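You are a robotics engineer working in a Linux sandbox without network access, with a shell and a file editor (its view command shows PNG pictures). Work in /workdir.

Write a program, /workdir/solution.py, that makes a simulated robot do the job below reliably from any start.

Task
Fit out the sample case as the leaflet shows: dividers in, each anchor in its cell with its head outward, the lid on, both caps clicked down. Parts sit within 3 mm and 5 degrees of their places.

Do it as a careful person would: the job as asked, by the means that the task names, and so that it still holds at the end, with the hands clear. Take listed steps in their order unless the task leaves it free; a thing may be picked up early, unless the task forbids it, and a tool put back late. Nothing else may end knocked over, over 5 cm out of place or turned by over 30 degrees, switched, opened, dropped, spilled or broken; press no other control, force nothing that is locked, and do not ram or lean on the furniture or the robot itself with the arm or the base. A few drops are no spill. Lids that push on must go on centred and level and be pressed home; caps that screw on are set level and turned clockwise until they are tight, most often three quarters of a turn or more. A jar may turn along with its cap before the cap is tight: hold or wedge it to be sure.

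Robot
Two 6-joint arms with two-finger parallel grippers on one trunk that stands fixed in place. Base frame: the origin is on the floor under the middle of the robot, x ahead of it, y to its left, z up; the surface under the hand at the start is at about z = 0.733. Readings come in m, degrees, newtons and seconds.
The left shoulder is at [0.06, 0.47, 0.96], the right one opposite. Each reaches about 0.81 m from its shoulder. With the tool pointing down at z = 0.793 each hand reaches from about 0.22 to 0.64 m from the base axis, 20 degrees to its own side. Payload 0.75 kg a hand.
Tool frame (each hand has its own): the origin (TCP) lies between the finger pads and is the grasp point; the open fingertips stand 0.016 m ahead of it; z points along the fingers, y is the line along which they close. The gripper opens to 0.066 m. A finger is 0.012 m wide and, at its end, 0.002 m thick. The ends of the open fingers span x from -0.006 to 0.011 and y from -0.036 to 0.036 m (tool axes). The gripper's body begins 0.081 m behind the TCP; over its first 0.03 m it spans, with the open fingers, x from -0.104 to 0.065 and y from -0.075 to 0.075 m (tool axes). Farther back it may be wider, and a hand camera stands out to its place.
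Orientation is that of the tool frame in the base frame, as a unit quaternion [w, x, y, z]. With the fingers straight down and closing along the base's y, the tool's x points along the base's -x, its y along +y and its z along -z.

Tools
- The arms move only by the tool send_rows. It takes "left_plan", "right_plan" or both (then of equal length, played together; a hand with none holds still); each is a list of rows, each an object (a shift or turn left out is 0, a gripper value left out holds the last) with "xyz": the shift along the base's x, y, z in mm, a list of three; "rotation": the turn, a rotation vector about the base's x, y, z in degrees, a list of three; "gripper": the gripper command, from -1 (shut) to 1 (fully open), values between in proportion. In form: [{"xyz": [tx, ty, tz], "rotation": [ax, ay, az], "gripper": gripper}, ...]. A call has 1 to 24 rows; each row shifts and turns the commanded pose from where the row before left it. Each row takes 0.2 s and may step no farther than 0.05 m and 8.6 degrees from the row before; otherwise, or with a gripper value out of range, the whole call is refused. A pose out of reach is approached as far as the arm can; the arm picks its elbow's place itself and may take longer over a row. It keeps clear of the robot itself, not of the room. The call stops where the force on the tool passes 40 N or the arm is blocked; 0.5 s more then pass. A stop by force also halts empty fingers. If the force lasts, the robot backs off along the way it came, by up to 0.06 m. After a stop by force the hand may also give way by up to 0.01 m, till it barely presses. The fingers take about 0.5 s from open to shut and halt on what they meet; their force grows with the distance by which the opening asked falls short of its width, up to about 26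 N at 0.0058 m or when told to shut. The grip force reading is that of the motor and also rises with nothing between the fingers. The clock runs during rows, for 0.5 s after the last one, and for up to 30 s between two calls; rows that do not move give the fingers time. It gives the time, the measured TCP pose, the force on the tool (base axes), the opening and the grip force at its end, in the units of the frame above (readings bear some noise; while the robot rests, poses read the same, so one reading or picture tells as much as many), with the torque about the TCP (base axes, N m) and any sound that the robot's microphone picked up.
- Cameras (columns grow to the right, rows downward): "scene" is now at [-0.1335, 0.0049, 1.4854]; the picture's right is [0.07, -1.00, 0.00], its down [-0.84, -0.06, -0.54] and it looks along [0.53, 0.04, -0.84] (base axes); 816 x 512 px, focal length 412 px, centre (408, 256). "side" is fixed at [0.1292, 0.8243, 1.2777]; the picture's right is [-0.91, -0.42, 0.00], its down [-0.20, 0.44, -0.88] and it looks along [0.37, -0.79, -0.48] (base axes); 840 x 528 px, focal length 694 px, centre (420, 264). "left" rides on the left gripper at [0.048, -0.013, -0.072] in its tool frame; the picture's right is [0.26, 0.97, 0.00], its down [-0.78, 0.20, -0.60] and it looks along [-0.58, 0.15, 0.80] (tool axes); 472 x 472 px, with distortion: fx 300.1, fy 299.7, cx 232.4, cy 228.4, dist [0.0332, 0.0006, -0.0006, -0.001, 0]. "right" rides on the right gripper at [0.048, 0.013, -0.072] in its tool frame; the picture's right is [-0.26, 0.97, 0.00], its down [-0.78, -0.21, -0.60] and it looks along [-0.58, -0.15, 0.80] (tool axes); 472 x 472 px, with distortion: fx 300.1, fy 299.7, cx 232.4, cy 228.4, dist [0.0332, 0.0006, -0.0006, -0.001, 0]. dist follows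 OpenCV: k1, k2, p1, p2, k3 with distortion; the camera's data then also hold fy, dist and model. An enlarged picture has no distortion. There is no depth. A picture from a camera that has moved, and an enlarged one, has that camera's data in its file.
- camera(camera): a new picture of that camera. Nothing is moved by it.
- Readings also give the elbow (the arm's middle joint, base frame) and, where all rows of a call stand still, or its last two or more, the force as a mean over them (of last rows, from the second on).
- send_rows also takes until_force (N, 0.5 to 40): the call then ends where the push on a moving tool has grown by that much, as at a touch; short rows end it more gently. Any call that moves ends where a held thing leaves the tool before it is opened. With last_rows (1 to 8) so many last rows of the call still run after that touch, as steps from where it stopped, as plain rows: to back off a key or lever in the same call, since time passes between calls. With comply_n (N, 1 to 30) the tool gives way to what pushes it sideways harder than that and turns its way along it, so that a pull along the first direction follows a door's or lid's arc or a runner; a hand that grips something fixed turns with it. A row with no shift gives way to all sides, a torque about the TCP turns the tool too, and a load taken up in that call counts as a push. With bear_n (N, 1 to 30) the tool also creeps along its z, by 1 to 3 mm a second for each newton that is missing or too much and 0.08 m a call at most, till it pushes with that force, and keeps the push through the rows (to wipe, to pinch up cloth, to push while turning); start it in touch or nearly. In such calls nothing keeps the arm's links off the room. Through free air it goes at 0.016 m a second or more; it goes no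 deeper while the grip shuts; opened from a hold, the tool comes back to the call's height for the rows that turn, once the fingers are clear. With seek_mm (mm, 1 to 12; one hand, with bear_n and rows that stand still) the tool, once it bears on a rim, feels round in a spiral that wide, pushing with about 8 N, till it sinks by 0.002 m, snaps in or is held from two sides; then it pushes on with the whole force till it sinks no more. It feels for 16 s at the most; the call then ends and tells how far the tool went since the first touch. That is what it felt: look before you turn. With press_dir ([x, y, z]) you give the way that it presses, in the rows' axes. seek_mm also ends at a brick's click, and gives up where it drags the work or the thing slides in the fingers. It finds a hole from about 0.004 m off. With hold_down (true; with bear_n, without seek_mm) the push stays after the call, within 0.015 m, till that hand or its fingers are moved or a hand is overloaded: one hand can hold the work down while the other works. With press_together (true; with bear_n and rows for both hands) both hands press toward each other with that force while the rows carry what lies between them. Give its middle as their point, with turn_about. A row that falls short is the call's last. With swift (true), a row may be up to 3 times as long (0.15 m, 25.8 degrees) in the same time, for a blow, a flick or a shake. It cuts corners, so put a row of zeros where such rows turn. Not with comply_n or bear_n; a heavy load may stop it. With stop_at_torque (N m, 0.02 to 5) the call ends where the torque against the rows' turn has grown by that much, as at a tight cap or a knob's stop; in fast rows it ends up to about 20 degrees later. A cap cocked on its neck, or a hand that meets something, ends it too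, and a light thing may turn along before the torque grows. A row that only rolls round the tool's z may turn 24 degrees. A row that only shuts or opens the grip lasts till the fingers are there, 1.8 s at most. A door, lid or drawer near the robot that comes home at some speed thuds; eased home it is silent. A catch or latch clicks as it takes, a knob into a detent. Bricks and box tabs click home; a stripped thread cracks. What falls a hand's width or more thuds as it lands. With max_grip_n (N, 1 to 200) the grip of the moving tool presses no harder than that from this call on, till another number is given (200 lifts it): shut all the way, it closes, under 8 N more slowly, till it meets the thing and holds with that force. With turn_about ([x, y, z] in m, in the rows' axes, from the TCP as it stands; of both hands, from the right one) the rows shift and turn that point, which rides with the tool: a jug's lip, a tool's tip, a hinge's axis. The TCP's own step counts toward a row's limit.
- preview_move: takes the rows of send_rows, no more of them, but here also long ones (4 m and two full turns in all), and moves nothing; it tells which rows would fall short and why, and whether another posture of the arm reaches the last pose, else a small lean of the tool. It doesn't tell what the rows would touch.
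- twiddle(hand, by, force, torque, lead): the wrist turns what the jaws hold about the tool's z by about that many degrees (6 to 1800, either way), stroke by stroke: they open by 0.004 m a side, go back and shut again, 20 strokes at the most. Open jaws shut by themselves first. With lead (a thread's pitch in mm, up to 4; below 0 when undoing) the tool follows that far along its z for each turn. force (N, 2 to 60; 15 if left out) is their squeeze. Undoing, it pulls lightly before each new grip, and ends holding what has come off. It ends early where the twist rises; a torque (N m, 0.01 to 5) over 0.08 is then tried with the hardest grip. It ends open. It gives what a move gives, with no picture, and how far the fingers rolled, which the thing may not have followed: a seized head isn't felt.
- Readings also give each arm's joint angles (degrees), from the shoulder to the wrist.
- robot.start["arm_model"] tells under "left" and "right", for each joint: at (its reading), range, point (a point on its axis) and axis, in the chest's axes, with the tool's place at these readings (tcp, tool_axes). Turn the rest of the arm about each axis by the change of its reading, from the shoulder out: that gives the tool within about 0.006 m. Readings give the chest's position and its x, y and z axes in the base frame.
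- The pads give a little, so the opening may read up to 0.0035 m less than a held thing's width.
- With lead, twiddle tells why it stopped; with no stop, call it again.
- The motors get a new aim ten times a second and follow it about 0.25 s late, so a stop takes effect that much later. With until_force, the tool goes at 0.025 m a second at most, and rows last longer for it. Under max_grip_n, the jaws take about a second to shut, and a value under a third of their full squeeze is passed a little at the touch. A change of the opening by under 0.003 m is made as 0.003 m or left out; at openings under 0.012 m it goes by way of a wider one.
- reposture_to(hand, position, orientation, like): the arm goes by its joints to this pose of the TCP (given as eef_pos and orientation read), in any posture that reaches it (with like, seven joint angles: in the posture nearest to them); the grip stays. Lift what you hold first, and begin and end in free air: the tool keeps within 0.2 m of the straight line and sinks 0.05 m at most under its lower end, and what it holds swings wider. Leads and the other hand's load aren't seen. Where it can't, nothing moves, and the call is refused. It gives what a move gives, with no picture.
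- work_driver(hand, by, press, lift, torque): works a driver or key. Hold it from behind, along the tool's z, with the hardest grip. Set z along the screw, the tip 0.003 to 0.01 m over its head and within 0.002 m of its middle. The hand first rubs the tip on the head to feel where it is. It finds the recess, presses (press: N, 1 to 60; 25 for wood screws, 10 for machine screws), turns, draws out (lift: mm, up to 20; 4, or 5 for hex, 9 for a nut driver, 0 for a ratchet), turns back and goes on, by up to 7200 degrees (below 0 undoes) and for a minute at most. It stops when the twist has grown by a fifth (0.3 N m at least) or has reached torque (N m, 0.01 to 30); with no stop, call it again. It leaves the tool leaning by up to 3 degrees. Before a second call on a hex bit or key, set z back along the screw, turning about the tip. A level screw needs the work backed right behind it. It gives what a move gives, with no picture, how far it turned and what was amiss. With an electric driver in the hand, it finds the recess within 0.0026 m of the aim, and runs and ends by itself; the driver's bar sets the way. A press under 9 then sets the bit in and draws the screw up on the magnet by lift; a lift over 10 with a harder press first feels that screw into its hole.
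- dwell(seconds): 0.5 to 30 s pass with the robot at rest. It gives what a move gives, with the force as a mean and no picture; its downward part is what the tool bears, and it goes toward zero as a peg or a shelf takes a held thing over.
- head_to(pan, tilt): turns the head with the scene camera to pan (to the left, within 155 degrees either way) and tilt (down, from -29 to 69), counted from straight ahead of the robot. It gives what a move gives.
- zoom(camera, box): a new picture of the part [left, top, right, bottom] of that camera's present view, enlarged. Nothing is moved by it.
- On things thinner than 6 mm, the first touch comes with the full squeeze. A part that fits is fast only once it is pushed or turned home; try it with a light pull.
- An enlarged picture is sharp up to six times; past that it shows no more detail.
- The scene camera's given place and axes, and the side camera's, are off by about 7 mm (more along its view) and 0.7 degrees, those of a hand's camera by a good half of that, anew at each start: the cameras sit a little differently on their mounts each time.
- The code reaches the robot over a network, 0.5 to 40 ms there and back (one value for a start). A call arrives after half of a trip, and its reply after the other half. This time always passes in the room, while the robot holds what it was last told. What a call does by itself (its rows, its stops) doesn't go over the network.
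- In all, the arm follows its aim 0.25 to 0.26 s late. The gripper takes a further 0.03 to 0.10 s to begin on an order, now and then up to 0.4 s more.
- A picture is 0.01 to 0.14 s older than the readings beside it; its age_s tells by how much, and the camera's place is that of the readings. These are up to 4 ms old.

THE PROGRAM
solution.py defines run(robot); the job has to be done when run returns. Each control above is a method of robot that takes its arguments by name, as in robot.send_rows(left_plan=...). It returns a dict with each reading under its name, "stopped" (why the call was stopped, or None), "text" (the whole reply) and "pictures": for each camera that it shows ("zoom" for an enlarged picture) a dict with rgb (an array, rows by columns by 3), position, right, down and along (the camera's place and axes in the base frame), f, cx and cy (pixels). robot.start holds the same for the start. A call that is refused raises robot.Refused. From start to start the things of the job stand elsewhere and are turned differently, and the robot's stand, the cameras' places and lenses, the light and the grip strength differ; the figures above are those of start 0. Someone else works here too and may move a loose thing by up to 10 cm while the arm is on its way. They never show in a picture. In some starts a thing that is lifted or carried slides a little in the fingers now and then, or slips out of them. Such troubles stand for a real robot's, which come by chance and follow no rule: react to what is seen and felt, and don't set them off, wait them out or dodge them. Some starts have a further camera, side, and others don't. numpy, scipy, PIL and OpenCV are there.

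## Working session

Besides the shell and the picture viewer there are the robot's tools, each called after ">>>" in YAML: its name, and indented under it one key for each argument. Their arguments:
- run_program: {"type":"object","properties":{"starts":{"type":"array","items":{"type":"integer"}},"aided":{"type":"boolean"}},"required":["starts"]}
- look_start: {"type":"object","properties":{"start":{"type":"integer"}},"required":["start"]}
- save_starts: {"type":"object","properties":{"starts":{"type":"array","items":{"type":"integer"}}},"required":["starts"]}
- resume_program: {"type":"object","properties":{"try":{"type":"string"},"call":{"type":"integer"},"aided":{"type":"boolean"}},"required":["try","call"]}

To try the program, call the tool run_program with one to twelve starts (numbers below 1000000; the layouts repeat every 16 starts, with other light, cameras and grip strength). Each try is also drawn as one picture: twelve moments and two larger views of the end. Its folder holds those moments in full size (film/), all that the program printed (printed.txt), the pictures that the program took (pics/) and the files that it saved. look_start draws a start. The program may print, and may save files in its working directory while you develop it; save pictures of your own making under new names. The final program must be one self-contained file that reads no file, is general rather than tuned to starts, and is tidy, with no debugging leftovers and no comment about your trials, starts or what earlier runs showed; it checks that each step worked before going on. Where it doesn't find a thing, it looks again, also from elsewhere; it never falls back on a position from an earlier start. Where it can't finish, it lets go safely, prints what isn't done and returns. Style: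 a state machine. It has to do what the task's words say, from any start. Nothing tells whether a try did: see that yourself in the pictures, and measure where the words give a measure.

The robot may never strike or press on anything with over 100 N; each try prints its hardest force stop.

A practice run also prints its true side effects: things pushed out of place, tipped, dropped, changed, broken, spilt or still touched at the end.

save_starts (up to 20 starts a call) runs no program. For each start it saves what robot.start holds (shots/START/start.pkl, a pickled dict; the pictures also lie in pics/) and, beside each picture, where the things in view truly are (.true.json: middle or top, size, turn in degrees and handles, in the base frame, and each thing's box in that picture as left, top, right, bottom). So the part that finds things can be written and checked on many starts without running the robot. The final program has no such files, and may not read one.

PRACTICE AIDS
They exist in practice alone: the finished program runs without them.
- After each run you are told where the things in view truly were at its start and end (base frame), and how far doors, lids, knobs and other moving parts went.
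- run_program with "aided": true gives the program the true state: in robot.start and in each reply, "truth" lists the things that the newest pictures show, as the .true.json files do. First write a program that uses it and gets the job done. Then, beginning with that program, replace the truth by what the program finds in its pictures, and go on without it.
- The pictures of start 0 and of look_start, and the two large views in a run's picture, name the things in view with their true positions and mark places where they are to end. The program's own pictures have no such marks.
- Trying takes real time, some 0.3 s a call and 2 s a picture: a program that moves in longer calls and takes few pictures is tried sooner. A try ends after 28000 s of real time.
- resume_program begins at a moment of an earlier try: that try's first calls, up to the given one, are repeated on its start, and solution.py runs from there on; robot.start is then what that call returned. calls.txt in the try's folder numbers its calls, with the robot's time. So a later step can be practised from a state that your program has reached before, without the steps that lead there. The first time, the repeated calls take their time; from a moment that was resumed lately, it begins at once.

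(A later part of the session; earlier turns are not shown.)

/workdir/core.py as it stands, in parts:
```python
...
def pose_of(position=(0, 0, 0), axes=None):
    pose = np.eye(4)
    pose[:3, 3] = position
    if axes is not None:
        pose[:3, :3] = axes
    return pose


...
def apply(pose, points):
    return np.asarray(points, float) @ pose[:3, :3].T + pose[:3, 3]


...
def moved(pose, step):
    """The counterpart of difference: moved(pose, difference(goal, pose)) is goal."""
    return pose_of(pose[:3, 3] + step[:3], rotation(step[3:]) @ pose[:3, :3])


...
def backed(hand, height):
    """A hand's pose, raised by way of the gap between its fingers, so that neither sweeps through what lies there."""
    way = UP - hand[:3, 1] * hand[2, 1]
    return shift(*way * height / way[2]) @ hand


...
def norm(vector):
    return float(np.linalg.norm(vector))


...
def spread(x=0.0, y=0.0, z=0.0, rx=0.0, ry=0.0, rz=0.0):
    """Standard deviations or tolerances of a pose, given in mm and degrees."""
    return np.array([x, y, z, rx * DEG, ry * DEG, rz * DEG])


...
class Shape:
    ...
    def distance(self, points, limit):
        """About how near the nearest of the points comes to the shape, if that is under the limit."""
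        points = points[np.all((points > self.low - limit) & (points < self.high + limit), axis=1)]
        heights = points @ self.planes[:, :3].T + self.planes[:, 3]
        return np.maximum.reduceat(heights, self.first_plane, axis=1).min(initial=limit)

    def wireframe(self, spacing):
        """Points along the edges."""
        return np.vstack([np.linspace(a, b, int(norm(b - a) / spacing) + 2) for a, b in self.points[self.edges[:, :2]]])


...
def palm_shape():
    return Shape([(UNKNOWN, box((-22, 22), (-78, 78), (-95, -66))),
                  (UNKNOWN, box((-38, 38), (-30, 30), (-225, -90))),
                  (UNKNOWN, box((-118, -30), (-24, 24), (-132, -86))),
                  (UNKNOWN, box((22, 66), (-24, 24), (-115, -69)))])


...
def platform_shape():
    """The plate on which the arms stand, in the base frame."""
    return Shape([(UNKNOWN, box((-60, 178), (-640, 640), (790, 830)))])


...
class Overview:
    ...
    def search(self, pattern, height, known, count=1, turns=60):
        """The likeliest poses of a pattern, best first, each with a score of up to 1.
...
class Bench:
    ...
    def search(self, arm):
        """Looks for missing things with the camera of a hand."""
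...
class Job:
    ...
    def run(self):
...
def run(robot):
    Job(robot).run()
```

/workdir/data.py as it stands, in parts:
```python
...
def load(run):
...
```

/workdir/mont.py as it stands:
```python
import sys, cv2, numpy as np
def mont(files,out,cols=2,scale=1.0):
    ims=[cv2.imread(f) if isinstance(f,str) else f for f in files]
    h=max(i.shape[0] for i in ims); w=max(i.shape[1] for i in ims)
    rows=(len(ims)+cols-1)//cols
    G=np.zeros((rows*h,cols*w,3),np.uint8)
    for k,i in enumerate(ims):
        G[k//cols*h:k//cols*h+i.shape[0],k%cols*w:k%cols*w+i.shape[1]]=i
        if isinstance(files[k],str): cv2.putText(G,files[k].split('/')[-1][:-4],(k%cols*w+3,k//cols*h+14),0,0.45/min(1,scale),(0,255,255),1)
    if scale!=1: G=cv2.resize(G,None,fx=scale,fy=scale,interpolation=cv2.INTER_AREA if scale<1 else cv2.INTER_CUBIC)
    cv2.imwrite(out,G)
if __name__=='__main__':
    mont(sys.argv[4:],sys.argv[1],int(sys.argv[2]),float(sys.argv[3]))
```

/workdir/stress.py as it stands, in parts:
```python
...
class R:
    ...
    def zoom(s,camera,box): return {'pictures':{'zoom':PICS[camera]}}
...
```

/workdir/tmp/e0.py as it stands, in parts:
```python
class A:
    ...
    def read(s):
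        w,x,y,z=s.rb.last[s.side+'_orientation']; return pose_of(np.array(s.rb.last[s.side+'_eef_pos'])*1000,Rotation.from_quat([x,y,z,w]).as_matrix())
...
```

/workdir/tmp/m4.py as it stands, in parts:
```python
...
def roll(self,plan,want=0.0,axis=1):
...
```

```bash
cd /workdir && cat src/40_overview.py; sed -n '/^class Fit/,$p' src/30_vision.py; cat replay.py
```

```text
# ------------------------------------------------------------------------------------- table overview

GRID_STEP, GRID_ORIGIN, GRID_SHAPE = 2.5, np.array([100.0, -720.0]), (330, 576)


def cells_of(points):
    """The rows and columns of the table grid under the points."""
    cells = np.rint((np.asarray(points)[..., :2] - GRID_ORIGIN) / GRID_STEP).astype(int)
    return tuple(np.moveaxis(np.clip(cells, 0, np.array(GRID_SHAPE) - 1), -1, 0))


def paint(grid, points, value, origin=GRID_ORIGIN):
    """Fills the convex hull of the points, as seen from above."""
    corners = np.rint((points[:, 1::-1] - origin[::-1]) / GRID_STEP * 16).astype(np.int32)
    cv2.fillConvexPoly(grid, cv2.convexHull(corners), float(value), shift=4)


def grown(grid, distance):
    size = 2 * int(round(distance / GRID_STEP)) + 1
    return cv2.dilate(grid.astype(np.float32), cv2.getStructuringElement(cv2.MORPH_ELLIPSE, (size, size)))


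def patch(half_x, half_y, x=0.0, y=0.0):
    return box((x - half_x, x + half_x), (y - half_y, y + half_y), [0])


class Beyond:
    """Stands in for the shape of what shows past the edges of the table, given by its cells."""

    pieces = []

    def __init__(self, table):
        self.table = table

    def hit(self, origin, rays):
        depth = origin[2] / np.maximum(-rays[:, 2], 1e-3)
        on_table = self.table[cells_of(origin + rays * depth[:, None])]
        return np.where(on_table, np.inf, 2 * depth), np.full(len(rays), UNKNOWN)


class Overview:
    """The table as seen from above, put together from views of one camera."""

    def __init__(self, views, table=None):
        self.views, self.layers = views, {}
        self.table = self.find_table() if table is None else table

    def colours(self, height):
        """The colour seen at each cell of a level plane."""
        if height not in self.layers:
            places = np.dstack([np.dstack(np.indices(GRID_SHAPE)) * GRID_STEP + GRID_ORIGIN,
                                np.full(GRID_SHAPE, height)])
            tint = np.full(GRID_SHAPE + (3,), 9, np.float32)
            for view in self.views:
                pixels = view.project(places)
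                seen = view.contains(pixels, 1)
                tint[seen] = view.tints(view.sample(pixels)[seen])
            distance = np.array([unlikeness(tint, PALETTE[colour]) + 2 * np.log(PALETTE[colour, 3:6].prod() / 3e-4)
                                 for colour in range(PAPER)])
            self.layers[height] = np.where(distance.min(axis=0) < 30, distance.argmin(axis=0), UNKNOWN)
        return self.layers[height]

    def find_table(self):
        """The cells that lie on the table."""
        green = cv2.erode(np.uint8(self.colours(0) == TABLE), np.ones((5, 5), np.uint8))
        _, labels, stats, _ = cv2.connectedComponentsWithStats(green)
        cells = np.argwhere((labels > 0) & (stats[labels, cv2.CC_STAT_AREA] > 2000))
        grid = np.zeros(GRID_SHAPE, np.float32)
        if len(cells):
            paint(grid, cells * GRID_STEP + GRID_ORIGIN, 1)
        return grid > 0

    def covered(self, bodies, height):
        """The cells of a level plane at which the bodies are seen."""
        grid, eye = np.zeros(GRID_SHAPE, np.float32), self.views[0].camera.world()[:3, 3]
        for body in bodies:
            pose = body.world()
            for piece in body.shape.pieces:
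                rays = apply(pose, piece) - eye
                if rays[:, 2].max() < 0:
                    paint(grid, eye + rays * (height - eye[2]) / np.minimum(rays[:, 2:], -20), 1)
        return grown(grid, 3) > 0

    def search(self, pattern, height, known, count=1, turns=60):
        """The likeliest poses of a pattern, best first, each with a score of up to 1.

        The pattern lists colours and patches: these colours are on these patches and not around them.
        """
        free = ~self.covered(known, height)
        evidence = [(np.isin(self.colours(height), colours) & free).astype(np.float32) for colours, _ in pattern]
        radius = max(np.linalg.norm(np.vstack(patches), axis=1).max() for _, patches in pattern)
        half = int(radius / GRID_STEP) + 8
        best, best_yaw = np.zeros(GRID_SHAPE, np.float32), np.zeros(GRID_SHAPE)
        for yaw in np.arange(turns * len(pattern)) * np.pi / turns:
            score = 0
            for seen, (_, patches) in zip(evidence, pattern):
                inside = np.zeros((2 * half + 1,) * 2, np.float32)
                for corners in patches:
                    paint(inside, apply(turn(z=yaw), corners), 1, np.full(2, -half * GRID_STEP))
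                around = grown(inside, 16) - grown(inside, 7)
                score = score + cv2.filter2D(seen, -1, inside / inside.sum() - around / around.sum()) / len(pattern)
            best_yaw[score > best] = yaw
            best = np.maximum(best, score)
        found, best = [], best * self.table
        while len(found) < count and best.max() > 0.15:
            cell = np.unravel_index(best.argmax(), GRID_SHAPE)
            pose = shift(*(np.array(cell) * GRID_STEP + GRID_ORIGIN)) @ turn(z=best_yaw[cell])
            found.append((pose, float(best[cell])))
            size = np.abs(np.vstack([corners for _, patches in pattern for corners in patches])).max(axis=0)
            paint(best, apply(pose, patch(size[0] + 14, size[1] + 12)), 0)
        return found

class Fit:
    """Moves the free frames until the targets' outlines lie on the edges that the views show.

    free gives for each such frame how far it may be off, as standard deviations in its level axes.
    bodies are all that may be in the pictures. reach is how far off an edge is sought, in mm at the target.
    """

    def __init__(self, views, targets, bodies, free, reach):
        self.frames = list(free)
        self.before = [frame.pose for frame in self.frames]
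        self.stiffness = block_diag(*[frame.level_axes().T @ np.diag(1 / np.maximum(free[frame], 1e-5) ** 2)
                                      @ frame.level_axes() for frame in self.frames])
        self.information = self.stiffness
        reaches = [reach]
        while reaches[-1] > 1.6:
            reaches.append(reaches[-1] / 3)
        for stage, distance in enumerate(reaches):
            outlines = (Outline(view, body, bodies, np.clip(distance * view.scale_at(body), 4, 70))
                        for view in views for body in targets)
            self.outlines = [outline for outline in outlines if outline.count >= 4]
            if stage == 0 and reach > 2:
                self.step(0.3, [outline.common_shift() for outline in self.outlines])
            for width in (0.4, 0.25, 0.15, 0.1):
                self.step(width)

    def step(self, width, expected=None):
        local = [difference(inverse(before) @ frame.pose, np.eye(4)) for frame, before in zip(self.frames, self.before)]
        matrix, vector = self.stiffness.copy(), -self.stiffness @ np.concatenate(local)
        for i, outline in enumerate(self.outlines):
            misfits, weights, rows = outline.equations(self.frames, max(1.2, width * outline.reach),
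                                                       0.0 if expected is None else expected[i])
            matrix += rows.T @ (rows * weights[:, None])
            vector += rows.T @ (weights * misfits)
        self.information = matrix
        for frame, change in zip(self.frames, np.linalg.solve(matrix, vector).reshape(-1, 6)):
            frame.pose = frame.pose @ moved(np.eye(4), change)

    def misfits(self, body=None, camera=None):
        return np.concatenate([np.zeros(0)] + [o.misfit for o in self.outlines
                                               if body in (None, o.body) and camera in (None, o.view.camera)])

    def matches(self, body=None, camera=None):
        """How many points of the outline lie on an edge."""
        return int(np.sum(np.abs(self.misfits(body, camera)) < 1.5))

    def share(self, body=None, camera=None):
        """The share of the outline that lies on an edge."""
        return self.matches(body, camera) / max(len(self.misfits(body, camera)), 10)

    def covariance(self, frame):
        at = 6 * self.frames.index(frame)
        return np.linalg.inv(self.information)[at:at + 6, at:at + 6]

    def undo(self):
        for frame, pose in zip(self.frames, self.before):
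            frame.pose = pose


"""Replay(run).at(i): bench as it was before the look whose last picture is log entry i"""
from core import *; import core, data, pickle, copy
exec(open('/workdir/dev.py').read().split('def tpose')[0]); exec('def frames_of' + open('/workdir/dev.py').read().split('def frames_of')[1].split('def snap')[0])
class Replay:
    class Refused(Exception): pass
    def __init__(s, run):
        s.log, P = data.load(run); s.P = {o['i']: o for o in P}; s.start = dict(s.log[0][2]); s.start['pictures'] = {c: dict(p, rgb=np.zeros(p['shape'])) for c, p in s.start['pictures'].items()}
        s.snaps = {i: o['snap'][-1] for i, (n, k, o) in enumerate(s.log) if 'snap' in o}; s.i = 0
        s.link = Link(s); s.b = b = Bench(s.link, [Arm(s.link, k) for k in ('left', 'right')])
    def head_to(s, **k): return s.start
    def zoom(s, camera, box):
        s.i = min(i for i in s.P if i > s.i and s.P[i]['cam'] == camera); return dict(pictures={'zoom': data.pic(s.P[s.i])})
    def at(s, i):
        s.i = i = max(k for k in s.snaps if k < i); S = s.snaps[i]; F = frames_of(s.b); s.link.readings = s.P[min(k for k in s.P if k > i)]['last']
        for n, (pose, par, found, tint) in S['frames'].items(): F[n].pose, F[n].parent, F[n].found, F[n].last_tint, F[n].first_tint = pose, F.get(par), found, tint, tint
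        for a in s.b.arms:
            c = a.calibration; c.errors, c.covariance, a.correction, h = S['arms'][a.side]; a.plan = Plan(a, F[h], None, None, True) if h else None; a.calibrated = True; c.chain = c.given.adjusted(c.errors); c.sightings = []
        s.b.table = S['table']; w = S['what']; s.what = w
        if w[0] == 'look': s.arm, s.part = s.b.arms[w[1] == 'right'], F.get(w[2])
        return s.b
    def look(s, i): s.at(i); return s.b.look(s.arm, s.part, *s.what[3], **s.what[4])
```

```bash
cd /workdir && cat runs/070_start340/pics/1518_zoom.json; echo; awk '$1>1010 {printf "%s%s ", substr($4,1,1), ($4=="zoom"?"":$1 "@" int($2))}' runs/070_start340/calls.txt | sed 's/z z z /Z /g' | fold -w 200; cat data.py
```

```text
{"position": [-0.1269, 0.0002, 1.4931], "right": [0.0016, -1.0, 0.0], "down": [-0.7878, -0.0013, -0.6159], "along": [0.6159, 0.001, -0.7878], "f": 1545.9, "cx": 485.8, "cy": 151.6, "age_s": 0.036}
z z s1013@1449 s1014@1453 Z Z s1021@1462 Z s1025@1469 Z s1029@1481 Z s1033@1485 s1034@1488 Z s1038@1499 s1039@1504 Z s1043@1510 s1044@1511 Z s1048@1514 s1049@1516 s1050@1518 s1051@1519 z z s1054@1522 
z z s1057@1525 s1058@1527 s1059@1529 z z s1062@1531 s1063@1534 Z s1067@1540 Z s1071@1544 s1072@1546 s1073@1548 s1074@1551 z z s1077@1554 z z s1080@1557 s1081@1559 s1082@1561 z z s1085@1568 s1086@1572 
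Z Z Z s1096@1581 s1097@1585 Z s1101@1595 s1102@1597 s1103@1602 s1104@1608 Z Z s1111@1614 s1112@1615 s1113@1617 s1114@1618 Z s1118@1623 Z s1122@1630 s1123@1632 Z s1127@1640 s1128@1645 s1129@1646 s1130@
1647 s1131@1652 s1132@1658 Z s1136@1662 Z Z s1143@1669 s1144@1670 s1145@1671 s1146@1673 Z s1150@1678 Z s1154@1685 s1155@1687 Z s1159@1695 s1160@1700 s1161@1702 s1162@1707 s1163@1712 Z Z s1170@1719 Z s
1174@1724 Z s1178@1731 s1179@1733 Z s1183@1736 s1184@1738 Z s1188@1742 Z Z s1195@1749 s1196@1750 Z s1200@1755 Z s1204@1762 s1205@1764 Z s1209@1768 s1210@1769 Z Z s1217@1776 s1218@1777 Z s1222@1783 Z s
1226@1789 s1227@1791 Z s1231@1799 s1232@1803 s1233@1805 s1234@1809 Z s1238@1819 s1239@1820 s1240@1826 s1241@1831 Z Z s1248@1837 s1249@1839 s1250@1840 s1251@1841 Z s1255@1847 Z s1259@1854 s1260@1855 Z 
s1264@1859 s1265@1861 Z Z s1272@1868 s1273@1869 s1274@1871 Z s1278@1876 Z s1282@1883 s1283@1885 Z s1287@1892 s1288@1897 s1289@1899 s1290@1903 Z s1294@1910 s1295@1914 z z s1298@1917 s1299@1919 s1300@19
20 s1301@1921 z z s1304@1923 s1305@1925 s1306@1927 s1307@1930 Z s1311@1934 Z s1315@1939 Z s1319@1944 Z s1323@1949 Z s1327@1953 Z s1331@1958 Z s1335@1962 s1336@1964 Z s1340@1968 s1341@1973 Z s1345@1983
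 s1346@1986 z z s1349@1989 s1350@1990 z z s1353@1992 s1354@1994 s1355@1996 s1356@1997 Z s1360@2001 Z s1364@2005 Z s1368@2010 s1369@2012 s1370@2014 Z s1374@2018 s1375@2022 Z Z s1382@2029 Z s1386@2035 s
1387@2037 Z s1391@2045 s1392@2047 s1393@2052 s1394@2053 z z s1397@2055 z z s1400@2057 s1401@2058 s1402@2059 z z s1405@2061 s1406@2063 s1407@2064 s1408@2068 Z s1412@2072 Z s1416@2076 s1417@2077 s1418@2
079 Z s1422@2084 s1423@2085 s1424@2087 Z s1428@2091 s1429@2097 s1430@2099 Z Z s1437@2107 s1438@2108 Z s1442@2114 s1443@2116 Z s1447@2124 s1448@2125 s1449@2129 Z s1453@2141 import pickle, cv2, numpy as np, glob
def load(run):
    log=pickle.load(open(run+'/log.pkl','rb')); out=[]; last=log[0][2]
    for i,(n,k,o) in enumerate(log):
        if 'left_eef_pos' in o: last=o
        if i and o['pictures']:
            c,p=list(o['pictures'].items())[0]
            out.append(dict(i=i,tag=o.get('tag'),cam=k['camera'],pic=p,kind=c,last=last,truth=o.get('truth')))
    files=[f for f in glob.glob(run+'/pics/*.png') if '/000_' not in f]
    files.sort(key=lambda f:int(f.split('/')[-1].split('_')[0]))
    assert len(files) in (0,len(out)),(len(files),len(out))
    for f,o in zip(files,out): o['file']=f
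    return log,out
def pic(o):
    p=dict(o['pic']); p['rgb']=cv2.imread(o['file'])[...,::-1].copy() if 'file' in o else np.full(p['shape'],100,np.uint8); return p
def proj(p,X):
    d=np.asarray(X)-p['position']*1000; z=d@p['along']
    return np.stack([p['cx']+p['f']*(d@p['right'])/z-.5,p['cy']+p['f']*(d@p['down'])/z-.5],-1)
def rect(p,O,a,b,xr,yr,s=8,grid=5,pj=None):
    xs=np.arange(xr[0]*s,xr[1]*s)/s; ys=np.arange(yr[1]*s,yr[0]*s,-1)/s
    X=O+xs[None,:,None]*a+ys[:,None,None]*b
    uv=(pj(X) if pj else proj(p,X)).astype(np.float32)
    im=cv2.remap(p['rgb'],uv[...,0],uv[...,1],cv2.INTER_CUBIC)[...,::-1].copy()
    im=np.uint8(np.clip(im*(120/np.median(im)),0,255)); ov=im.copy()
    for x in range(-300,300,grid):
        if xr[0]<=x<xr[1]:
            c=int((x-xr[0])*s); cv2.line(ov,(c,0),(c,im.shape[0]),(255,255,0),1)
            if x%(2*grid)==0: cv2.putText(im,str(x),(c+1,10),0,0.35,(0,0,255)); cv2.putText(ov,str(x),(c+1,10),0,0.35,(0,0,255))
    for y in range(-300,300,grid):
        if yr[0]<y<=yr[1]:
            c=int((yr[1]-y)*s); cv2.line(ov,(0,c),(im.shape[1],c),(255,255,0),1)
            if y%(2*grid)==0: cv2.putText(im,str(y),(0,c-1),0,0.35,(0,0,255)); cv2.putText(ov,str(y),(0,c-1),0,0.35,(0,0,255))
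    return cv2.addWeighted(im,0.75,ov,0.25,0)
```

```bash
cd /workdir && cat > upics.py <<'E'
"""upics.py RUN cols scale call... (runs without log)"""
import sys,glob,subprocess
d='runs/'+sys.argv[1]
Z=[int(l.split()[0]) for l in open(d+'/calls.txt') if 'zoom' in l]
F=sorted([f for f in glob.glob(d+'/pics/*zoom.png')],key=lambda f:int(f.split('/')[-1].split('_')[0]))
assert len(Z)==len(F),(len(Z),len(F))
M=dict(zip(Z,F))
subprocess.run(['./py','mont.py','tmp/m.png',sys.argv[2],sys.argv[3],*[M[int(i)] for i in sys.argv[4:]]])
E
./py upics.py 070_start340 3 0.75 1291 1292 1293 1342 1343 1344 1450 1451 1452
```

```text
(no output)
```

View /workdir/tmp/m.png

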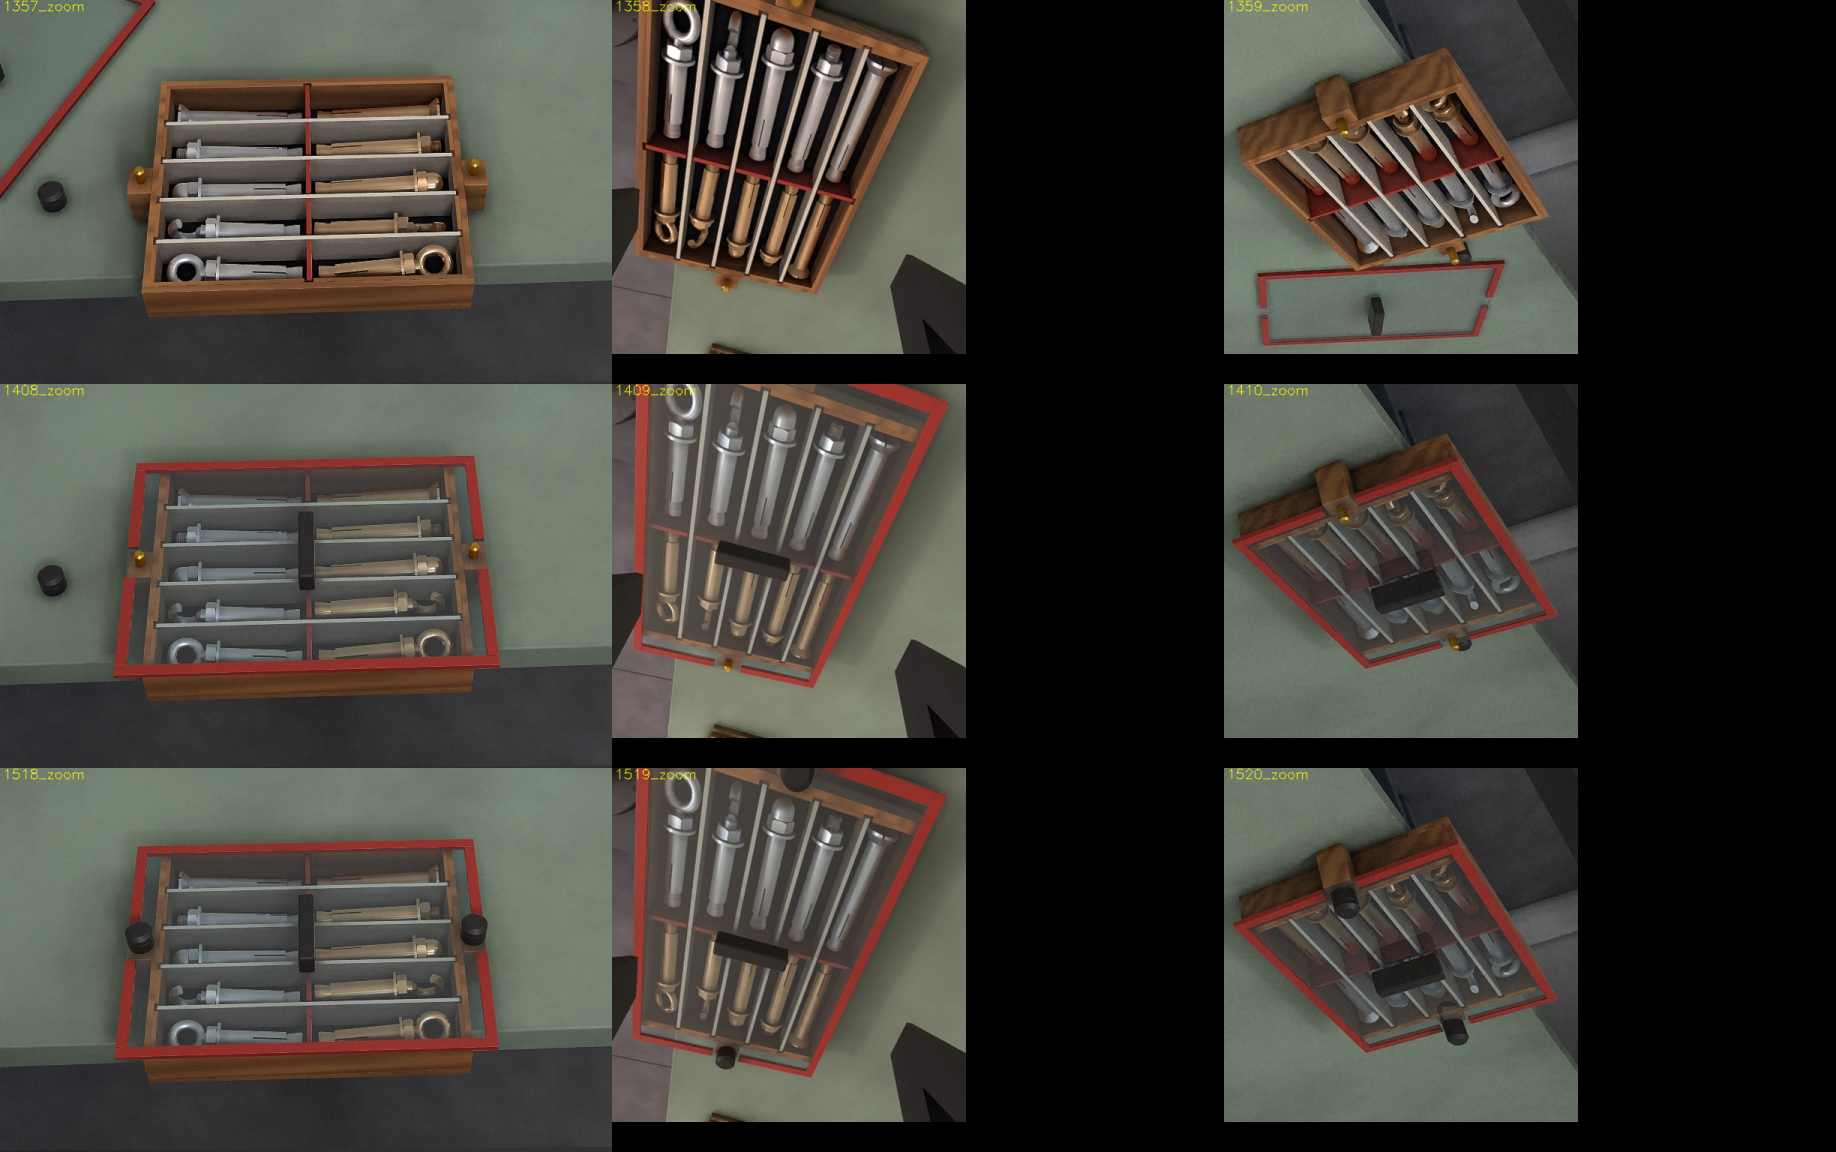

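```bash
cd /workdir && ls -d runs/05[5-9]* runs/06* | wc -l; grep -E "ROLLED.*hook" runs/05[5-9]*/printed.txt runs/06*/printed.txt | sed 's/  */ /g;s/.printed.txt//' | cut -c1-170; echo; grep -hE "SEATED.*hook" runs/059*/printed.txt runs/06[5-9]*/printed.txt | sed 's/.*true//;s/[][]/ /g' | awk '{printf "%.1f/%d ", $2,$5}' | fold -w 200; echo; sed -n 1,30p src/20_models.py; sed -n '/^def anchor_shape/,/^def palm/p' src/20_models.py
```

```text
89
runs/057_start173:1063 1555 ROLLED gold hook anchor left 3.5 [-1.1 3.3] [0.7 3. 0.7] -> [-1. -0.7] [ 0.6 -1. -0.3]
runs/057_start173:1191 1762 ROLLED silver hook anchor left 3.5 [1.6 2.5] [ 2.6 2. -0.3] -> [ 2.3 -3.4] [ 2.6 -3. -0.3]
runs/057_start173:1390 2085 ROLLED silver hook anchor left 3.5 [1.7 2.6] [ 1.7 3. -0.3] -> [ 2.2 -3.3] [ 2.6 -3. -0.3]
runs/057_start173:1446 2192 ROLLED silver hook anchor right 3.5 [ 2.4 -3.4] [ 2.6 -3. -0.3] -> [1.4 2.4] [ 1.6 2. -0.3]
runs/057_start173:1497 2282 ROLLED silver hook anchor left 3.5 [1.7 2.5] [1.6 2. 0.7] -> [1.3 2.3] [ 1.6 2. -0.3]
runs/057_start179:1054 1356 ROLLED gold hook anchor left 8 [-1.8 1.4] [2. 1. 0.7] -> [-1.9 1.6] [2. 1. 0.7]
runs/057_start179:1170 1523 ROLLED silver hook anchor left 3.5 [-0.1 4.7] [-0. 4. 0.7] -> [-0.1 -0.8] [-0. -1. 0.7]
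runs/057_start179:1218 1606 ROLLED gold hook anchor left 8 [-2.2 1.7] [2. 0. 0.7] -> [-0.2 1.1] [0. 0. 0.7]
runs/057_start180:1054 1462 ROLLED silver hook anchor left 3.5 [0.1 4. ] [1. 3. 0.7] -> [ 0.3 -0.3] [ 1. -1. 0.7]
runs/058_start185: 919 1258 ROLLED silver hook anchor right 3.5 [0.7 2.1] [1. 2.1 0.7] -> [0.6 0.4] [ 0.9 0.1 -0.3]
runs/058_start189:1004 1372 ROLLED silver hook anchor right 3.5 [-0.5 -1.7] [ 0.7 -2.2 0.7] -> [-0.5 -0.4] [ 0.9 -1.2 0.7]
runs/058_start192:1015 1429 ROLLED silver hook anchor right 3.5 [0.8 1.6] [0.7 1. 0.7] -> [ 0.5 -0.3] [ 0.8 -0. -0.3]
runs/059_start194:1055 1520 ROLLED silver hook anchor left 3.5 [0.4 3.7] [-0.5 3.9 0.7] -> [ 0.6 -0. ] [ 0. -0. -0.3]
runs/059_start196: 948 1444 ROLLED silver hook anchor left 3.5 [-0.8 3.6] [-1. 4. 0.7] -> [-0.5 -0.4] [-1. -1. 0.7]
runs/059_start204:1003 1454 ROLLED silver hook anchor right 3.5 [-0.4 1.7] [0.7 1. 0.7] -> [-0.4 -1.9] [ 0.9 -2. 0.7]
runs/065_start197: 944 1316 ROLLED gold hook anchor left 3.5 [0.2 1.8] [-0.3 2. 0.7] -> [0.6 0.7] [-0.3 1. 0.7]
runs/065_start197: 966 1350 ROLLED silver hook anchor left 3.5 [0.1 4.5] [0.7 4. 0.7] -> [ 0.1 -0.5] [ 1.6 -1. 0.7]
runs/065_start203: 964 1360 ROLLED silver hook anchor left 3.5 [0.2 4.3] [ 1. 4. -0.3] -> [ 0.4 -0.1] [ 1. -1. -0.3]
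runs/065_start217: 940 1283 ROLLED silver hook anchor right 3.5 [0.1 3.7] [0.9 3.2 0.7] -> [0.2 0.2] [ 0.6 -0.8 -0.3]
runs/066_start301:1007 1495 ROLLED silver hook anchor left 3.5 [0. 4.5] [0.7 4. 0.7] -> [-0. -0.2] [ 0.6 -1. -0.3]
runs/066_start305: 896 1272 ROLLED silver hook anchor left 3.5 [-0.2 4.2] [-0.7 4. 0.7] -> [-0.1 -0. ] [ 0.4 -0. -0.3]
runs/066_start307: 892 1231 ROLLED gold hook anchor left 3.5 [0.9 4.5] [-0.7 5. 0.7] -> [1.1 0.3] [-0.6 1. -0.3]
runs/066_start307: 993 1393 ROLLED silver hook anchor left 3.5 [-0.7 4.7] [ 0.3 4. -0.3] -> [-0.7 -0.8] [ 0.4 -1. -0.3]
runs/066_start311:1164 1633 ROLLED silver hook anchor left 3.5 [0.4 3.7] [1.7 4.2 0.7] -> [ 0.5 -0.2] [ 1.4 0.2 -0.3]
runs/068_start314: 961 1299 ROLLED gold hook anchor left 3.5 [-0.1 2.4] [-1.1 2. 0.7] -> [-0.2 0.1] [-0.2 -0.1 -0.3]
runs/068_start317: 967 1377 ROLLED silver hook anchor left 3.5 [-0.4 4.6] [0. 4. 0.7] -> [-0.3 -0.8] [ 0. -1. 0.7]
runs/068_start318: 923 1304 ROLLED silver hook anchor left 3.5 [-0.6 4.2] [0.4 4.6 0.7] -> [-0.5 -0.5] [-0.3 -0.4 -0.3]
runs/068_start321: 959 1308 ROLLED gold hook anchor left 3.5 [-1.3 2.3] [1.4 2.1 0.7] -> [-1.2 0.5] [1.4 0.1 0.7]
runs/068_start321: 981 1339 ROLLED silver hook anchor left 3.5 [-0.5 -3.7] [ 0.5 -5. 0.7] -> [-0.3 0.4] [ 0.4 -1. 0.7]
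runs/069_start324:1018 1477 ROLLED silver hook anchor left 3.5 [-0.1 3.8] [1. 3. 0.7] -> [-0.1 -0.1] [ 0. -1. 0.7]
runs/069_start329: 996 1317 ROLLED gold hook anchor left 3.5 [0.7 1.9] [-1.5 2. 0.7] -> [0.7 0.1] [-1.6 0. 0.7]
runs/069_start338:1067 1488 ROLLED silver hook anchor left 3.5 [-0.3 -2. ] [-0.4 -0.9 0.7] -> [ 0. -0.2] [-0.4 0.1 0.7]

-1.9/-96 -1.0/-87 -1.4/-93 -4.0/-73 1.0/-89 -4.0/-85 3.4/-73 1.9/-100 -1.1/-99 -0.8/-89 1.0/-83 1.2/-94 4.1/-75 1.0/-100 4.0/-80 0.0/-95 3.2/-74 -1.1/-89 -1.3/-90 0.3/-89 0.1/-90 -0.1/-89 3.0/-82 -4.0
/-90 0.0/-88 -3.6/-72 4.0/-72 -0.0/-89 0.0/-90 4.0/-93 -5.0/-116 0.0/-97 -4.0/-110 -1.0/-89 -0.0/-90 -4.9/-90 -2.0/-98 -3.8/-91 -2.0/-96 4.6/-113 0.0/-89 3.0/-111 -1.0/-92 -1.0/-89 0.0/-89 0.1/-85 -0.
2/-89 5.0/-84 3.0/-113 -1.9/-97 -1.0/-89 0.4/-90 0.1/-90 -0.8/-94 -1.4/-89 -1.0/-90 -4.0/-75 -2.4/-97 4.0/-89 4.0/-93 3.0/-83 -0.0/-90 -1.0/-92 0.1/-90 1.9/-82 -1.6/-89 1.0/-91 -3.8/-88 4.0/-77 -1.0/-
89 -2.0/-98 -4.7/-76 2.0/-85 0.1/-89 0.0/-91 -5.0/-74 0.1/-89 -0.1/-89 3.0/-83 4.0/-93 3.1/-81 -3.5/-77 -0.8/-90 0.9/-89 -0.9/-91 -0.1/-89 2.1/-82 4.0/-113 1.6/-86 -0.1/-89 -0.1/-90 -0.8/-91 -1.0/-90 
-4.0/-83 -0.0/-89 -2.0/-83 -0.1/-90 -3.7/-88 -0.1/-91 3.4/-108 3.1/-82 -3.1/-73 2.0/-93 -1.8/-89 -0.0/-89 -1.9/-85 5.0/-64 -4.0/-75 -0.4/-89 -0.0/-90 -3.6/-77 2.0/-84 -1.9/-81 
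# --------------------------------------------------------------------------------------------- models

TABLE, WOOD, FELT, RED, WHITE, BLACK, GOLD, SILVER, BRASS, RACK, PAPER, UNKNOWN = range(12)

CASE_X, CASE_Y, WALL = 117.5, 96.5, 8.0
FLOOR, RIM = 6.0, 36.0
PIN_X, PIN_TOP = 125.7, 49.7
CROSS_HALF, LONG_HALF, DIVIDER_HEIGHT = 91.0, 112.0, 29.0
GROOVES = (-54.0, -18.0, 18.0, 54.0)
RACK_PITCH, RACK_FLOOR = 26.0, 9.0
LID_X, LID_Y, LID_FRAME, LID_HEIGHT, LID_PANE = 135.5, 96.5, 8.0, 4.2, 3.5
HANDLE_X, HANDLE_Y, HANDLE_TOP = 5.9, 30.0, 22.7
CAP_RADIUS, CAP_HEIGHT = 10.0, 17.7
SLEEVE_RADIUS, WASHER_RADIUS = 7.0, 12.0
FINGERTIP, FULL_GAP = 16.0, 66.0
USUAL_TABLE_HEIGHT = 733.0

# The leaflet's plan, seen from the labelled side: x to the right, y to the back.
CELL_X = {GOLD: -55.5, SILVER: 55.5}
CELL_Y = {"eye": 72.0, "hook": 36.0, "dome": 0.0, "stud": -36.0, "countersunk": -72.0}
METAL_NAME = {GOLD: "gold", SILVER: "silver"}
WASHER_AT = {"eye": 10.4, "hook": 10.4, "dome": 27.0, "stud": 31.0, "countersunk": 47.0}


class Shape:
    """A union of convex pieces, each given as (colour, corner points)."""

    def __init__(self, pieces):
        points, planes, edges, first_plane, middles = [], [], [], [], []
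        for number, (_, corners) in enumerate(pieces):
def anchor_shape(metal, head):
    """An anchor along x, with its middle at the origin and its head toward +x."""
    at, tail = WASHER_AT[head], -49.5 if head in ("eye", "hook") else -49.0
    solids = [lathe([(tail, SLEEVE_RADIUS), (tail + 12, 5.5)], 0),
              lathe([(tail + 12, SLEEVE_RADIUS), (at, SLEEVE_RADIUS)], 0)]
    if head == "countersunk":
        solids.append(lathe([(at - 6, SLEEVE_RADIUS), (at, WASHER_RADIUS), (at + 2, WASHER_RADIUS)], 0))
    else:
        solids += [lathe([(at, WASHER_RADIUS), (at + 2.2, WASHER_RADIUS)], 0),
                   lathe([(at + 2.2, 9.0), (at + 10, 9.0)], 0, 12)]
    if head == "stud":
        solids.append(lathe([(41, 4.7), (47.5, 4.7), (49, 3.5)], 0, 12))
    elif head == "dome":
        solids.append(lathe([(37, 8), (41, 8), (44, 7.4), (46.6, 5.7), (48.4, 3.1), (49, 0.8)], 0, 12))
    elif head != "countersunk":
        solids.append(lathe([(20, 3.5), (25, 3.5)], 0, 8))
        section = lathe([(0, 3.3)], 0, 10) + [0, -10.5, 0]
        angles = np.linspace(-60, 170, 11) if head == "hook" else np.linspace(0, 360, 16)
        rings = [apply(shift(x=34.7) @ turn(z=(a + 90) * DEG), section) for a in angles]
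        solids += [np.vstack(pair) for pair in zip(rings, rings[1:])]
    flat_ends = [(tail, SLEEVE_RADIUS)] + [(at + 2, WASHER_RADIUS)] * (head == "countersunk")
    mirrors = [lathe([(x - 0.05, r - 0.3), (x + 0.05, r - 0.3)], 0) for x, r in flat_ends if metal == SILVER]
    return Shape([(metal, solid) for solid in solids] + [(UNKNOWN, mirror) for mirror in mirrors])


def lying_anchor(head, roll):
    """The pose of an anchor that rests on its tail and its washer, over the spot under its middle. roll: degrees."""
    slope = (WASHER_RADIUS - SLEEVE_RADIUS) / (WASHER_AT[head] + 49)
    return shift(z=SLEEVE_RADIUS + 49 * slope) @ turn(y=-np.arctan(slope)) @ turn(x=roll * DEG)


def finger_shape(side, colour, margin=0.0):
    """A finger in the tool's axes, with the inner edge of its tip at y = 0. Its root is known only roughly."""
    def solid(sections, margin):
        return np.vstack([box((x0 - margin, x1 + margin), (side * (y0 - margin), side * (y1 + margin)), [FINGERTIP - h])
                          for h, x0, x1, y0, y1 in sections])

    sections = [(-margin, 0.5, 10.4, 0.0, 2.0), (52, -18.3, 20.8, 5.2, 24.6), (62, -31, 26, 6.0, 31),
                (80, -31, 26, 7.5, 31)]
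    if margin:
        return Shape([(colour, solid(sections, margin))])
    return Shape([(colour, solid(sections[:2], 0)), (UNKNOWN, solid([(49, *sections[1][1:]), sections[1]], 1.5))])


def palm_shape():
```

```bash
cd /workdir && awk '$1>880 && $1<1016 {printf "%s%s ", substr($4,1,1), ($4=="zoom"?"":$1 "@" int($2))}' runs/070_start340/calls.txt | sed 's/z z z /Z /g' | fold -w 200; cat tmp/common.py
```

```text
Z s884@1238 s885@1240 Z s889@1244 s890@1249 s891@1253 z z s894@1256 s895@1257 s896@1258 s897@1260 z z s900@1261 z z s903@1263 s904@1265 s905@1267 s906@1272 s907@1276 Z s911@1280 Z Z s918@1287 s919@128
8 Z s923@1292 s924@1293 Z s928@1297 s929@1303 s930@1306 Z s934@1317 s935@1318 s936@1324 z z s939@1327 s940@1328 z z s943@1330 z z s946@1331 s947@1333 s948@1336 s949@1342 s950@1347 s951@1349 z z s954@1
353 Z s958@1359 s959@1360 s960@1361 s961@1363 Z s965@1369 s966@1370 s967@1372 s968@1373 Z s972@1383 s973@1387 s974@1388 s975@1392 Z s979@1404 s980@1409 z z s983@1412 s984@1413 s985@1414 s986@1416 z z 
s989@1417 z z s992@1419 s993@1421 s994@1422 s995@1425 Z s999@1430 Z s1003@1435 Z s1007@1441 s1008@1442 s1009@1444 Z s1013@1449 s1014@1453 z 
def _look(s,f,arm,part=None):
    say('look',arm.side[0],part.name if part else '',*['%.2f'%v for v in [f.share(p,c) for p in (None,part) for c in (arm.camera,s.camera,s.arms[arm is s.arms[0]].camera)]],'dh',(difference(arm.hand.pose,s._h)/U).round(1),*(('grip',(difference(arm.grip.pose,PINCH)/U).round(1)) if arm.held else ())); overlay(f,'')
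hook(Bench,'look',after=_look,before=lambda s,arm,part=None:setattr(s,'_h',arm.hand.pose))
if "QUIET" not in globals(): hook(Arm,"go",after=lambda s,r,*g,**k:say('  go',g[-1][:3,3].round(0),'miss',(difference(s.hand.pose,g[-1])/U).round(1)))
hook(Arm,'set_gap',after=lambda s,r,g:say('  gap',round(g,1),'->',round(s.gap,1),s.drive.reading('finger_force')))
if "QUIET" not in globals(): hook(Arm,"press",after=lambda s,r,g,t:say("  pressed",g,t[:3,3],s.hand.pose[:3,3]))
hook(Worker,'sink',after=lambda s,r,p,*h:say('  sink',h,s.miss(p).round(1).ravel()))
def true_of(part):
    if not RB.truth: return
    C=tpose(RB.truth['wooden sample case']); C[2,3]=RB.truth['wooden sample case']['foot_top_z'][0]*1000
    T=RB.whites if 'long' in part.name else [RB.truth.get({'cross divider':'red cross divider'}.get(part.name,part.name))]
    if T[0] is None: return
    me=apply(inverse(B.case.world()),part.middle()); L=min((inverse(C)@tpose(t) for t in T),key=lambda L:norm(L[:3,3]-me))
    return min(((L[:3,3]-apply(s,(part.shape.low+part.shape.high)/2)).round(1) for s in part.seats),key=norm)
def seen_of(p): return min((p.miss(s) for s in p.seats),key=norm).round(1).ravel() if p.parent is B.case and p.found else None
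hook(Worker,'seat',after=lambda s,r,p:say('SEATED',p.part.name,seen_of(p.part),'true',true_of(p.part),'roll %.0f'%(roll_of(p.part.world())/DEG)),before=lambda s,p:say('SEAT',p.part.name,p.arm.side,(np.arcsin(p.part.hand_at(p.grasp)[2,:2])/DEG).round(),'roll %.0f'%(roll_of(p.part.world())/DEG)))
hook(Worker,'set_aside',before=lambda s,p:say('ASIDE',p.part.name,p.arm.side,p.part.middle().round(),(np.arcsin(p.part.hand_at(p.grasp)[2,:2])/DEG).round(),p.target[:3,3].round(),'roll %.0f'%(roll_of(p.part.world())/DEG)),after=lambda s,r,p:say('LAID',p.part.name,(difference(inverse(p.target)@p.part.world(),np.eye(4))/U).round(1)))
hook(Worker,'slide_case',before=lambda s,p:say('SLIDE',p.arm.side,p.grasp.pose[:3,3].round(),len(p.target),[(*t[:2,3].round().tolist(),round(yaw_of(t)/DEG)) for t in (p.target[0],p.target[-1])]))
for _n in ('roll_to_centre','push_outward'): hook(Worker,_n,before=lambda s,p:setattr(s,'_o',(p.part.off_centre().round(1),true_of(p.part))),after=lambda s,r,p:say('ROLLED',p.part.name,p.arm.side,p.grasp.gap,*s._o,'->',Anchor.off_centre(p.part).round(1),true_of(p.part)))
hook(Worker,'click_down',after=lambda s,r,p:say('CLICKED',p.part.name,p.arm.side,r,seen_of(p.part)))
hook(Bench,'survey',before=lambda s:snap(s,'survey'),after=lambda s,r:say('SURVEY missing',[p.name for p in s.parts if not p.known()],'case',s.case.pose[:2,3].round(),round(yaw_of(s.case.pose)/DEG),s.label_seen,RB.truth.get('wooden sample case',{}).get('yaw')))
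def _insp(s,r,**k):
    A=[a for a in s.anchors if a.seated()]
    if A: say('INSPECT x',np.array([a.off_centre()[0] for a in A]).round(1),'y',np.array([a.off_centre()[1] for a in A]).round(1),'not seated',[p.name for p in s.kit if not p.seated()][:4],*[seen_of(p) for p in s.kit[-3:] if p.parent is s.case])
    if A and RB.truth: say('   TRUE x',np.array([true_of(a)[0] for a in A]),'y',np.array([true_of(a)[1] for a in A]))
hook(Bench,'inspect',before=lambda s,**k:snap(s,'inspect'),after=_insp)
hook(Bench,'search',before=lambda s,a:snap(s,'search',a.side),after=lambda s,r,a:say('SEARCH',a.side,'missing',[p.name for p in s.parts if not p.known()]))
def _init(s,r,rb):
    global B,P,W,J
    J,B,P,W=s,s.bench,s.planner,s.worker
hook(Job,'__init__',after=_init)
hook(Job,'run',after=lambda s,r:say('RESULT undone',[p.name for p in s.undone()]))
```

```bash
cd /workdir && cat > tmp/t121.py <<'E'
import pickle,sys,glob,re,numpy as np
np.set_printoptions(precision=1,suppress=True,linewidth=220)
K=['eye','hook','dome','stud','countersunk']
nrun=0
for d in sorted(glob.glob('runs/05[7-9]*_start*')+glob.glob('runs/06*_start*')):
    try: log=pickle.load(open(d+'/log.pkl','rb'))
    except Exception as e: continue
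    lines=[l.rstrip() for l in open(d+'/printed.txt')]
    idx=[(int(l.split()[0]),l) for l in lines if re.match(r' *\d+ +\d+ ',l)]
    first=[i for i,l in idx if 'SEAT lid' in l]
    if not first: continue
    nrun+=1
    last={}
    for i in range(first[0]-8,len(log)):
        o=log[i][2]; T={t['name']:t for t in o.get('truth') or []}
        ch={}
        for n,t in T.items():
            if 'anchor' in n or 'case' in n:
                s=np.r_[np.array(t['centre'])*1000,t['yaw']]
                if n in last: ch[n]=s-last[n]
                last[n]=s
        if i>=first[0] and ch and max(np.linalg.norm(c[:2]) for c in ch.values())>2.1:
            ph=[l for j,l in idx if j<=i and re.search('SEAT|CLICKED|ASIDE|ROLLED|LAID',l)][-1]
            if not re.search('SEAT(ED)? (lid|first|second)|CLICKED',ph): continue
            nx=[l for j,l in idx if j>=i][:1]
            side='L' if 'left_plan' in log[i][1] else 'R' if 'right_plan' in log[i][1] else '-'
            f=lambda m:[int(round(np.linalg.norm(ch.get(f'{m} {k} anchor',np.zeros(2))[:2]))) for k in K]
            print(d[5:],i,side,'yaw',last['wooden sample case'][3],'g',f('gold'),'s',f('silver'),'case',ch.get('wooden sample case'),'|',ph[10:34],'|',re.sub(' +',' ',nx[0][10:80]) if nx else '')
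print(nrun)
# through-lid accuracy
for f in sorted(glob.glob('runs/059*/printed.txt')+glob.glob('runs/06*/printed.txt')):
    L=open(f).read().split('\n')
    for a,b in zip(L,L[1:]):
        if 'INSPECT' in a and 'TRUE' in b and "'lid'" not in a and 'anchor' not in a:
            g=lambda s:[np.array(x.split(),float) for x in re.findall(r'[xy] \[([^\]]*)\]',s)[:2]]
            (x,y),(X,Y)=g(a),g(b)
            if len(x)<10: continue
            e=np.hypot(x*np.repeat([-1,1],5)-X,y-Y)
            if e.max()>2.2: print(f[5:18],a[:10],e,np.hypot(x,y)[e.argmax()].round(1))
E
./py tmp/t121.py
```

```text
057_start173 979 R yaw -89.0 g [3, 8, 2, 9, 4] s [5, 11, 10, 10, 7] case [6. 1. 0. 2.] | SEAT lid right [-24.  -0 |  gap 29.7 -> 29.6 0.2
058_start183 1217 L yaw 95.0 g [0, 0, 0, 1, 3] s [0, 0, 0, 1, 1] case [0. 0. 0. 0.] | SEAT first cap left [-0. |  go [350. 156. 66.] miss [-0.2 -0.1 -0.2 -0.1 0.1 0.1]
065_start212 1225 L yaw 90.0 g [0, 1, 0, 0, 1] s [2, 1, 1, 6, 1] case [0. 0. 0. 0.] | SEATED second cap [ 0.1  |  go [378. 165. 71.] miss [ 0.3 -0.8 3.7 -0.4 -0.2 -0. ]
065_start224 1207 L yaw -92.0 g [3, 0, 0, 0, 0] s [0, 0, 0, 0, 0] case [0. 0. 0. 0.] | SEAT lid right [24.  0.] | look l gold eye anchor 0.83 0.96 0.87 0.85 0.85 0.40 dh [-0. 0.2 0.
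065_start5011 1090 L yaw -91.0 g [1, 1, 1, 2, 2] s [1, 1, 2, 3, 3] case [0. 0. 0. 0.] | SEATED first cap [0.6 0. |  SOUND heard: snap
069_start326 1092 R yaw -85.0 g [1, 2, 3, 4, 1] s [0, 0, 0, 0, 0] case [0. 0. 0. 0.] | SEATED second cap [-0.5  |  SOUND heard: snap
80
066_start304/ 1187 1767  [0.7 0.8 0.5 0.5 0.6 2.4 2.  1.1 0.8 1.4] 1.3
068_start319/ 1390 1977  [0.9 0.6 0.4 0.5 3.6 0.6 0.1 0.1 0.4 0.8] 0.8
068_start319/ 1470 2104  [0.9 0.5 0.3 0.7 3.  0.6 0.3 0.3 0.8 1.4] 1.4
068_start319/ 1539 2211  [1.  0.7 0.4 0.6 2.9 0.7 0.1 0.1 0.5 2.2] 1.5
```

```bash
cd /workdir && ./py - <<'E'
from core import *
import glob,re
np.set_printoptions(precision=1,suppress=True,linewidth=220)
P=pose_of([289.4,540.6,761.7],Rotation.from_quat(np.roll([0.021,-0.603,0.713,-0.357],-1)).as_matrix())
palm=palm_shape().wireframe(14); S=platform_shape()
for h in (-10,-5,0,5,10,20,30): 
    X=apply(backed(P,h),palm); d=[S.distance(x[None],50) for x in X]; print(h,round(min(d),1),palm[np.argmin(d)],X[np.argmin(d)])
for a in (8,-8): print(a,S.distance(apply(moved(P,spread(z=8,rz=a)),palm),50))
for f in sorted(glob.glob('runs/05[3-8]*/printed.txt')):
    L=open(f).read().split('\n')
    for a,b in zip(L,L[1:]):
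        if 'INSPECT' in a and 'TRUE' in b and "'lid'" not in a and 'anchor' not in a:
            g=lambda s:[np.array(x.split(),float) for x in re.findall(r'[xy] \[([^\]]*)\]',s)[:2]]
            (x,y),(X,Y)=g(a),g(b)
            if len(x)<10: continue
            e=np.hypot(x*np.repeat([-1,1],5)-X,y-Y)
            if e.max()>2.5: print(f[5:18],a[:10],e,np.hypot(x,y)[e.argmax()].round(1))
E
sed -n '/def distance/,/^$/p' src/20_models.py
```

```text
-10 2.1 [ 22.  78. -95.] [180.1 568.6 789.5]
-5 -1.1 [ 22.  78. -95.] [176.9 568.6 794.5]
0 -4.2 [ 22.  78. -95.] [173.8 568.7 799.5]
5 -7.4 [ 22.  78. -95.] [170.6 568.8 804.5]
10 -10.6 [ 22.  78. -95.] [167.4 568.8 809.5]
20 -13.9 [ 11.  78. -95.] [164.1 578.6 815.1]
30 -14.3 [ 22.   78.  -75.7] [163.7 559.7 815.1]
8 -7.026543732761411
-8 0.7944281093568293
057_start173/  990 1431  [0.1 0.4 0.8 0.6 0.7 2.4 1.2 5.  7.5 0.8] 4.2
057_start175/ 1171 1648  [0.5 0.3 0.4 0.5 0.2 1.  0.7 0.4 0.7 2.8] 4.1
057_start175/ 1403 2062  [0.6 0.3 0.6 0.4 0.1 1.  0.8 0.4 0.7 2.8] 4.2
    def distance(self, points, limit):
        """About how near the nearest of the points comes to the shape, if that is under the limit."""
        points = points[np.all((points > self.low - limit) & (points < self.high + limit), axis=1)]
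        heights = points @ self.planes[:, :3].T + self.planes[:, 3]
        return np.maximum.reduceat(heights, self.first_plane, axis=1).min(initial=limit)
```

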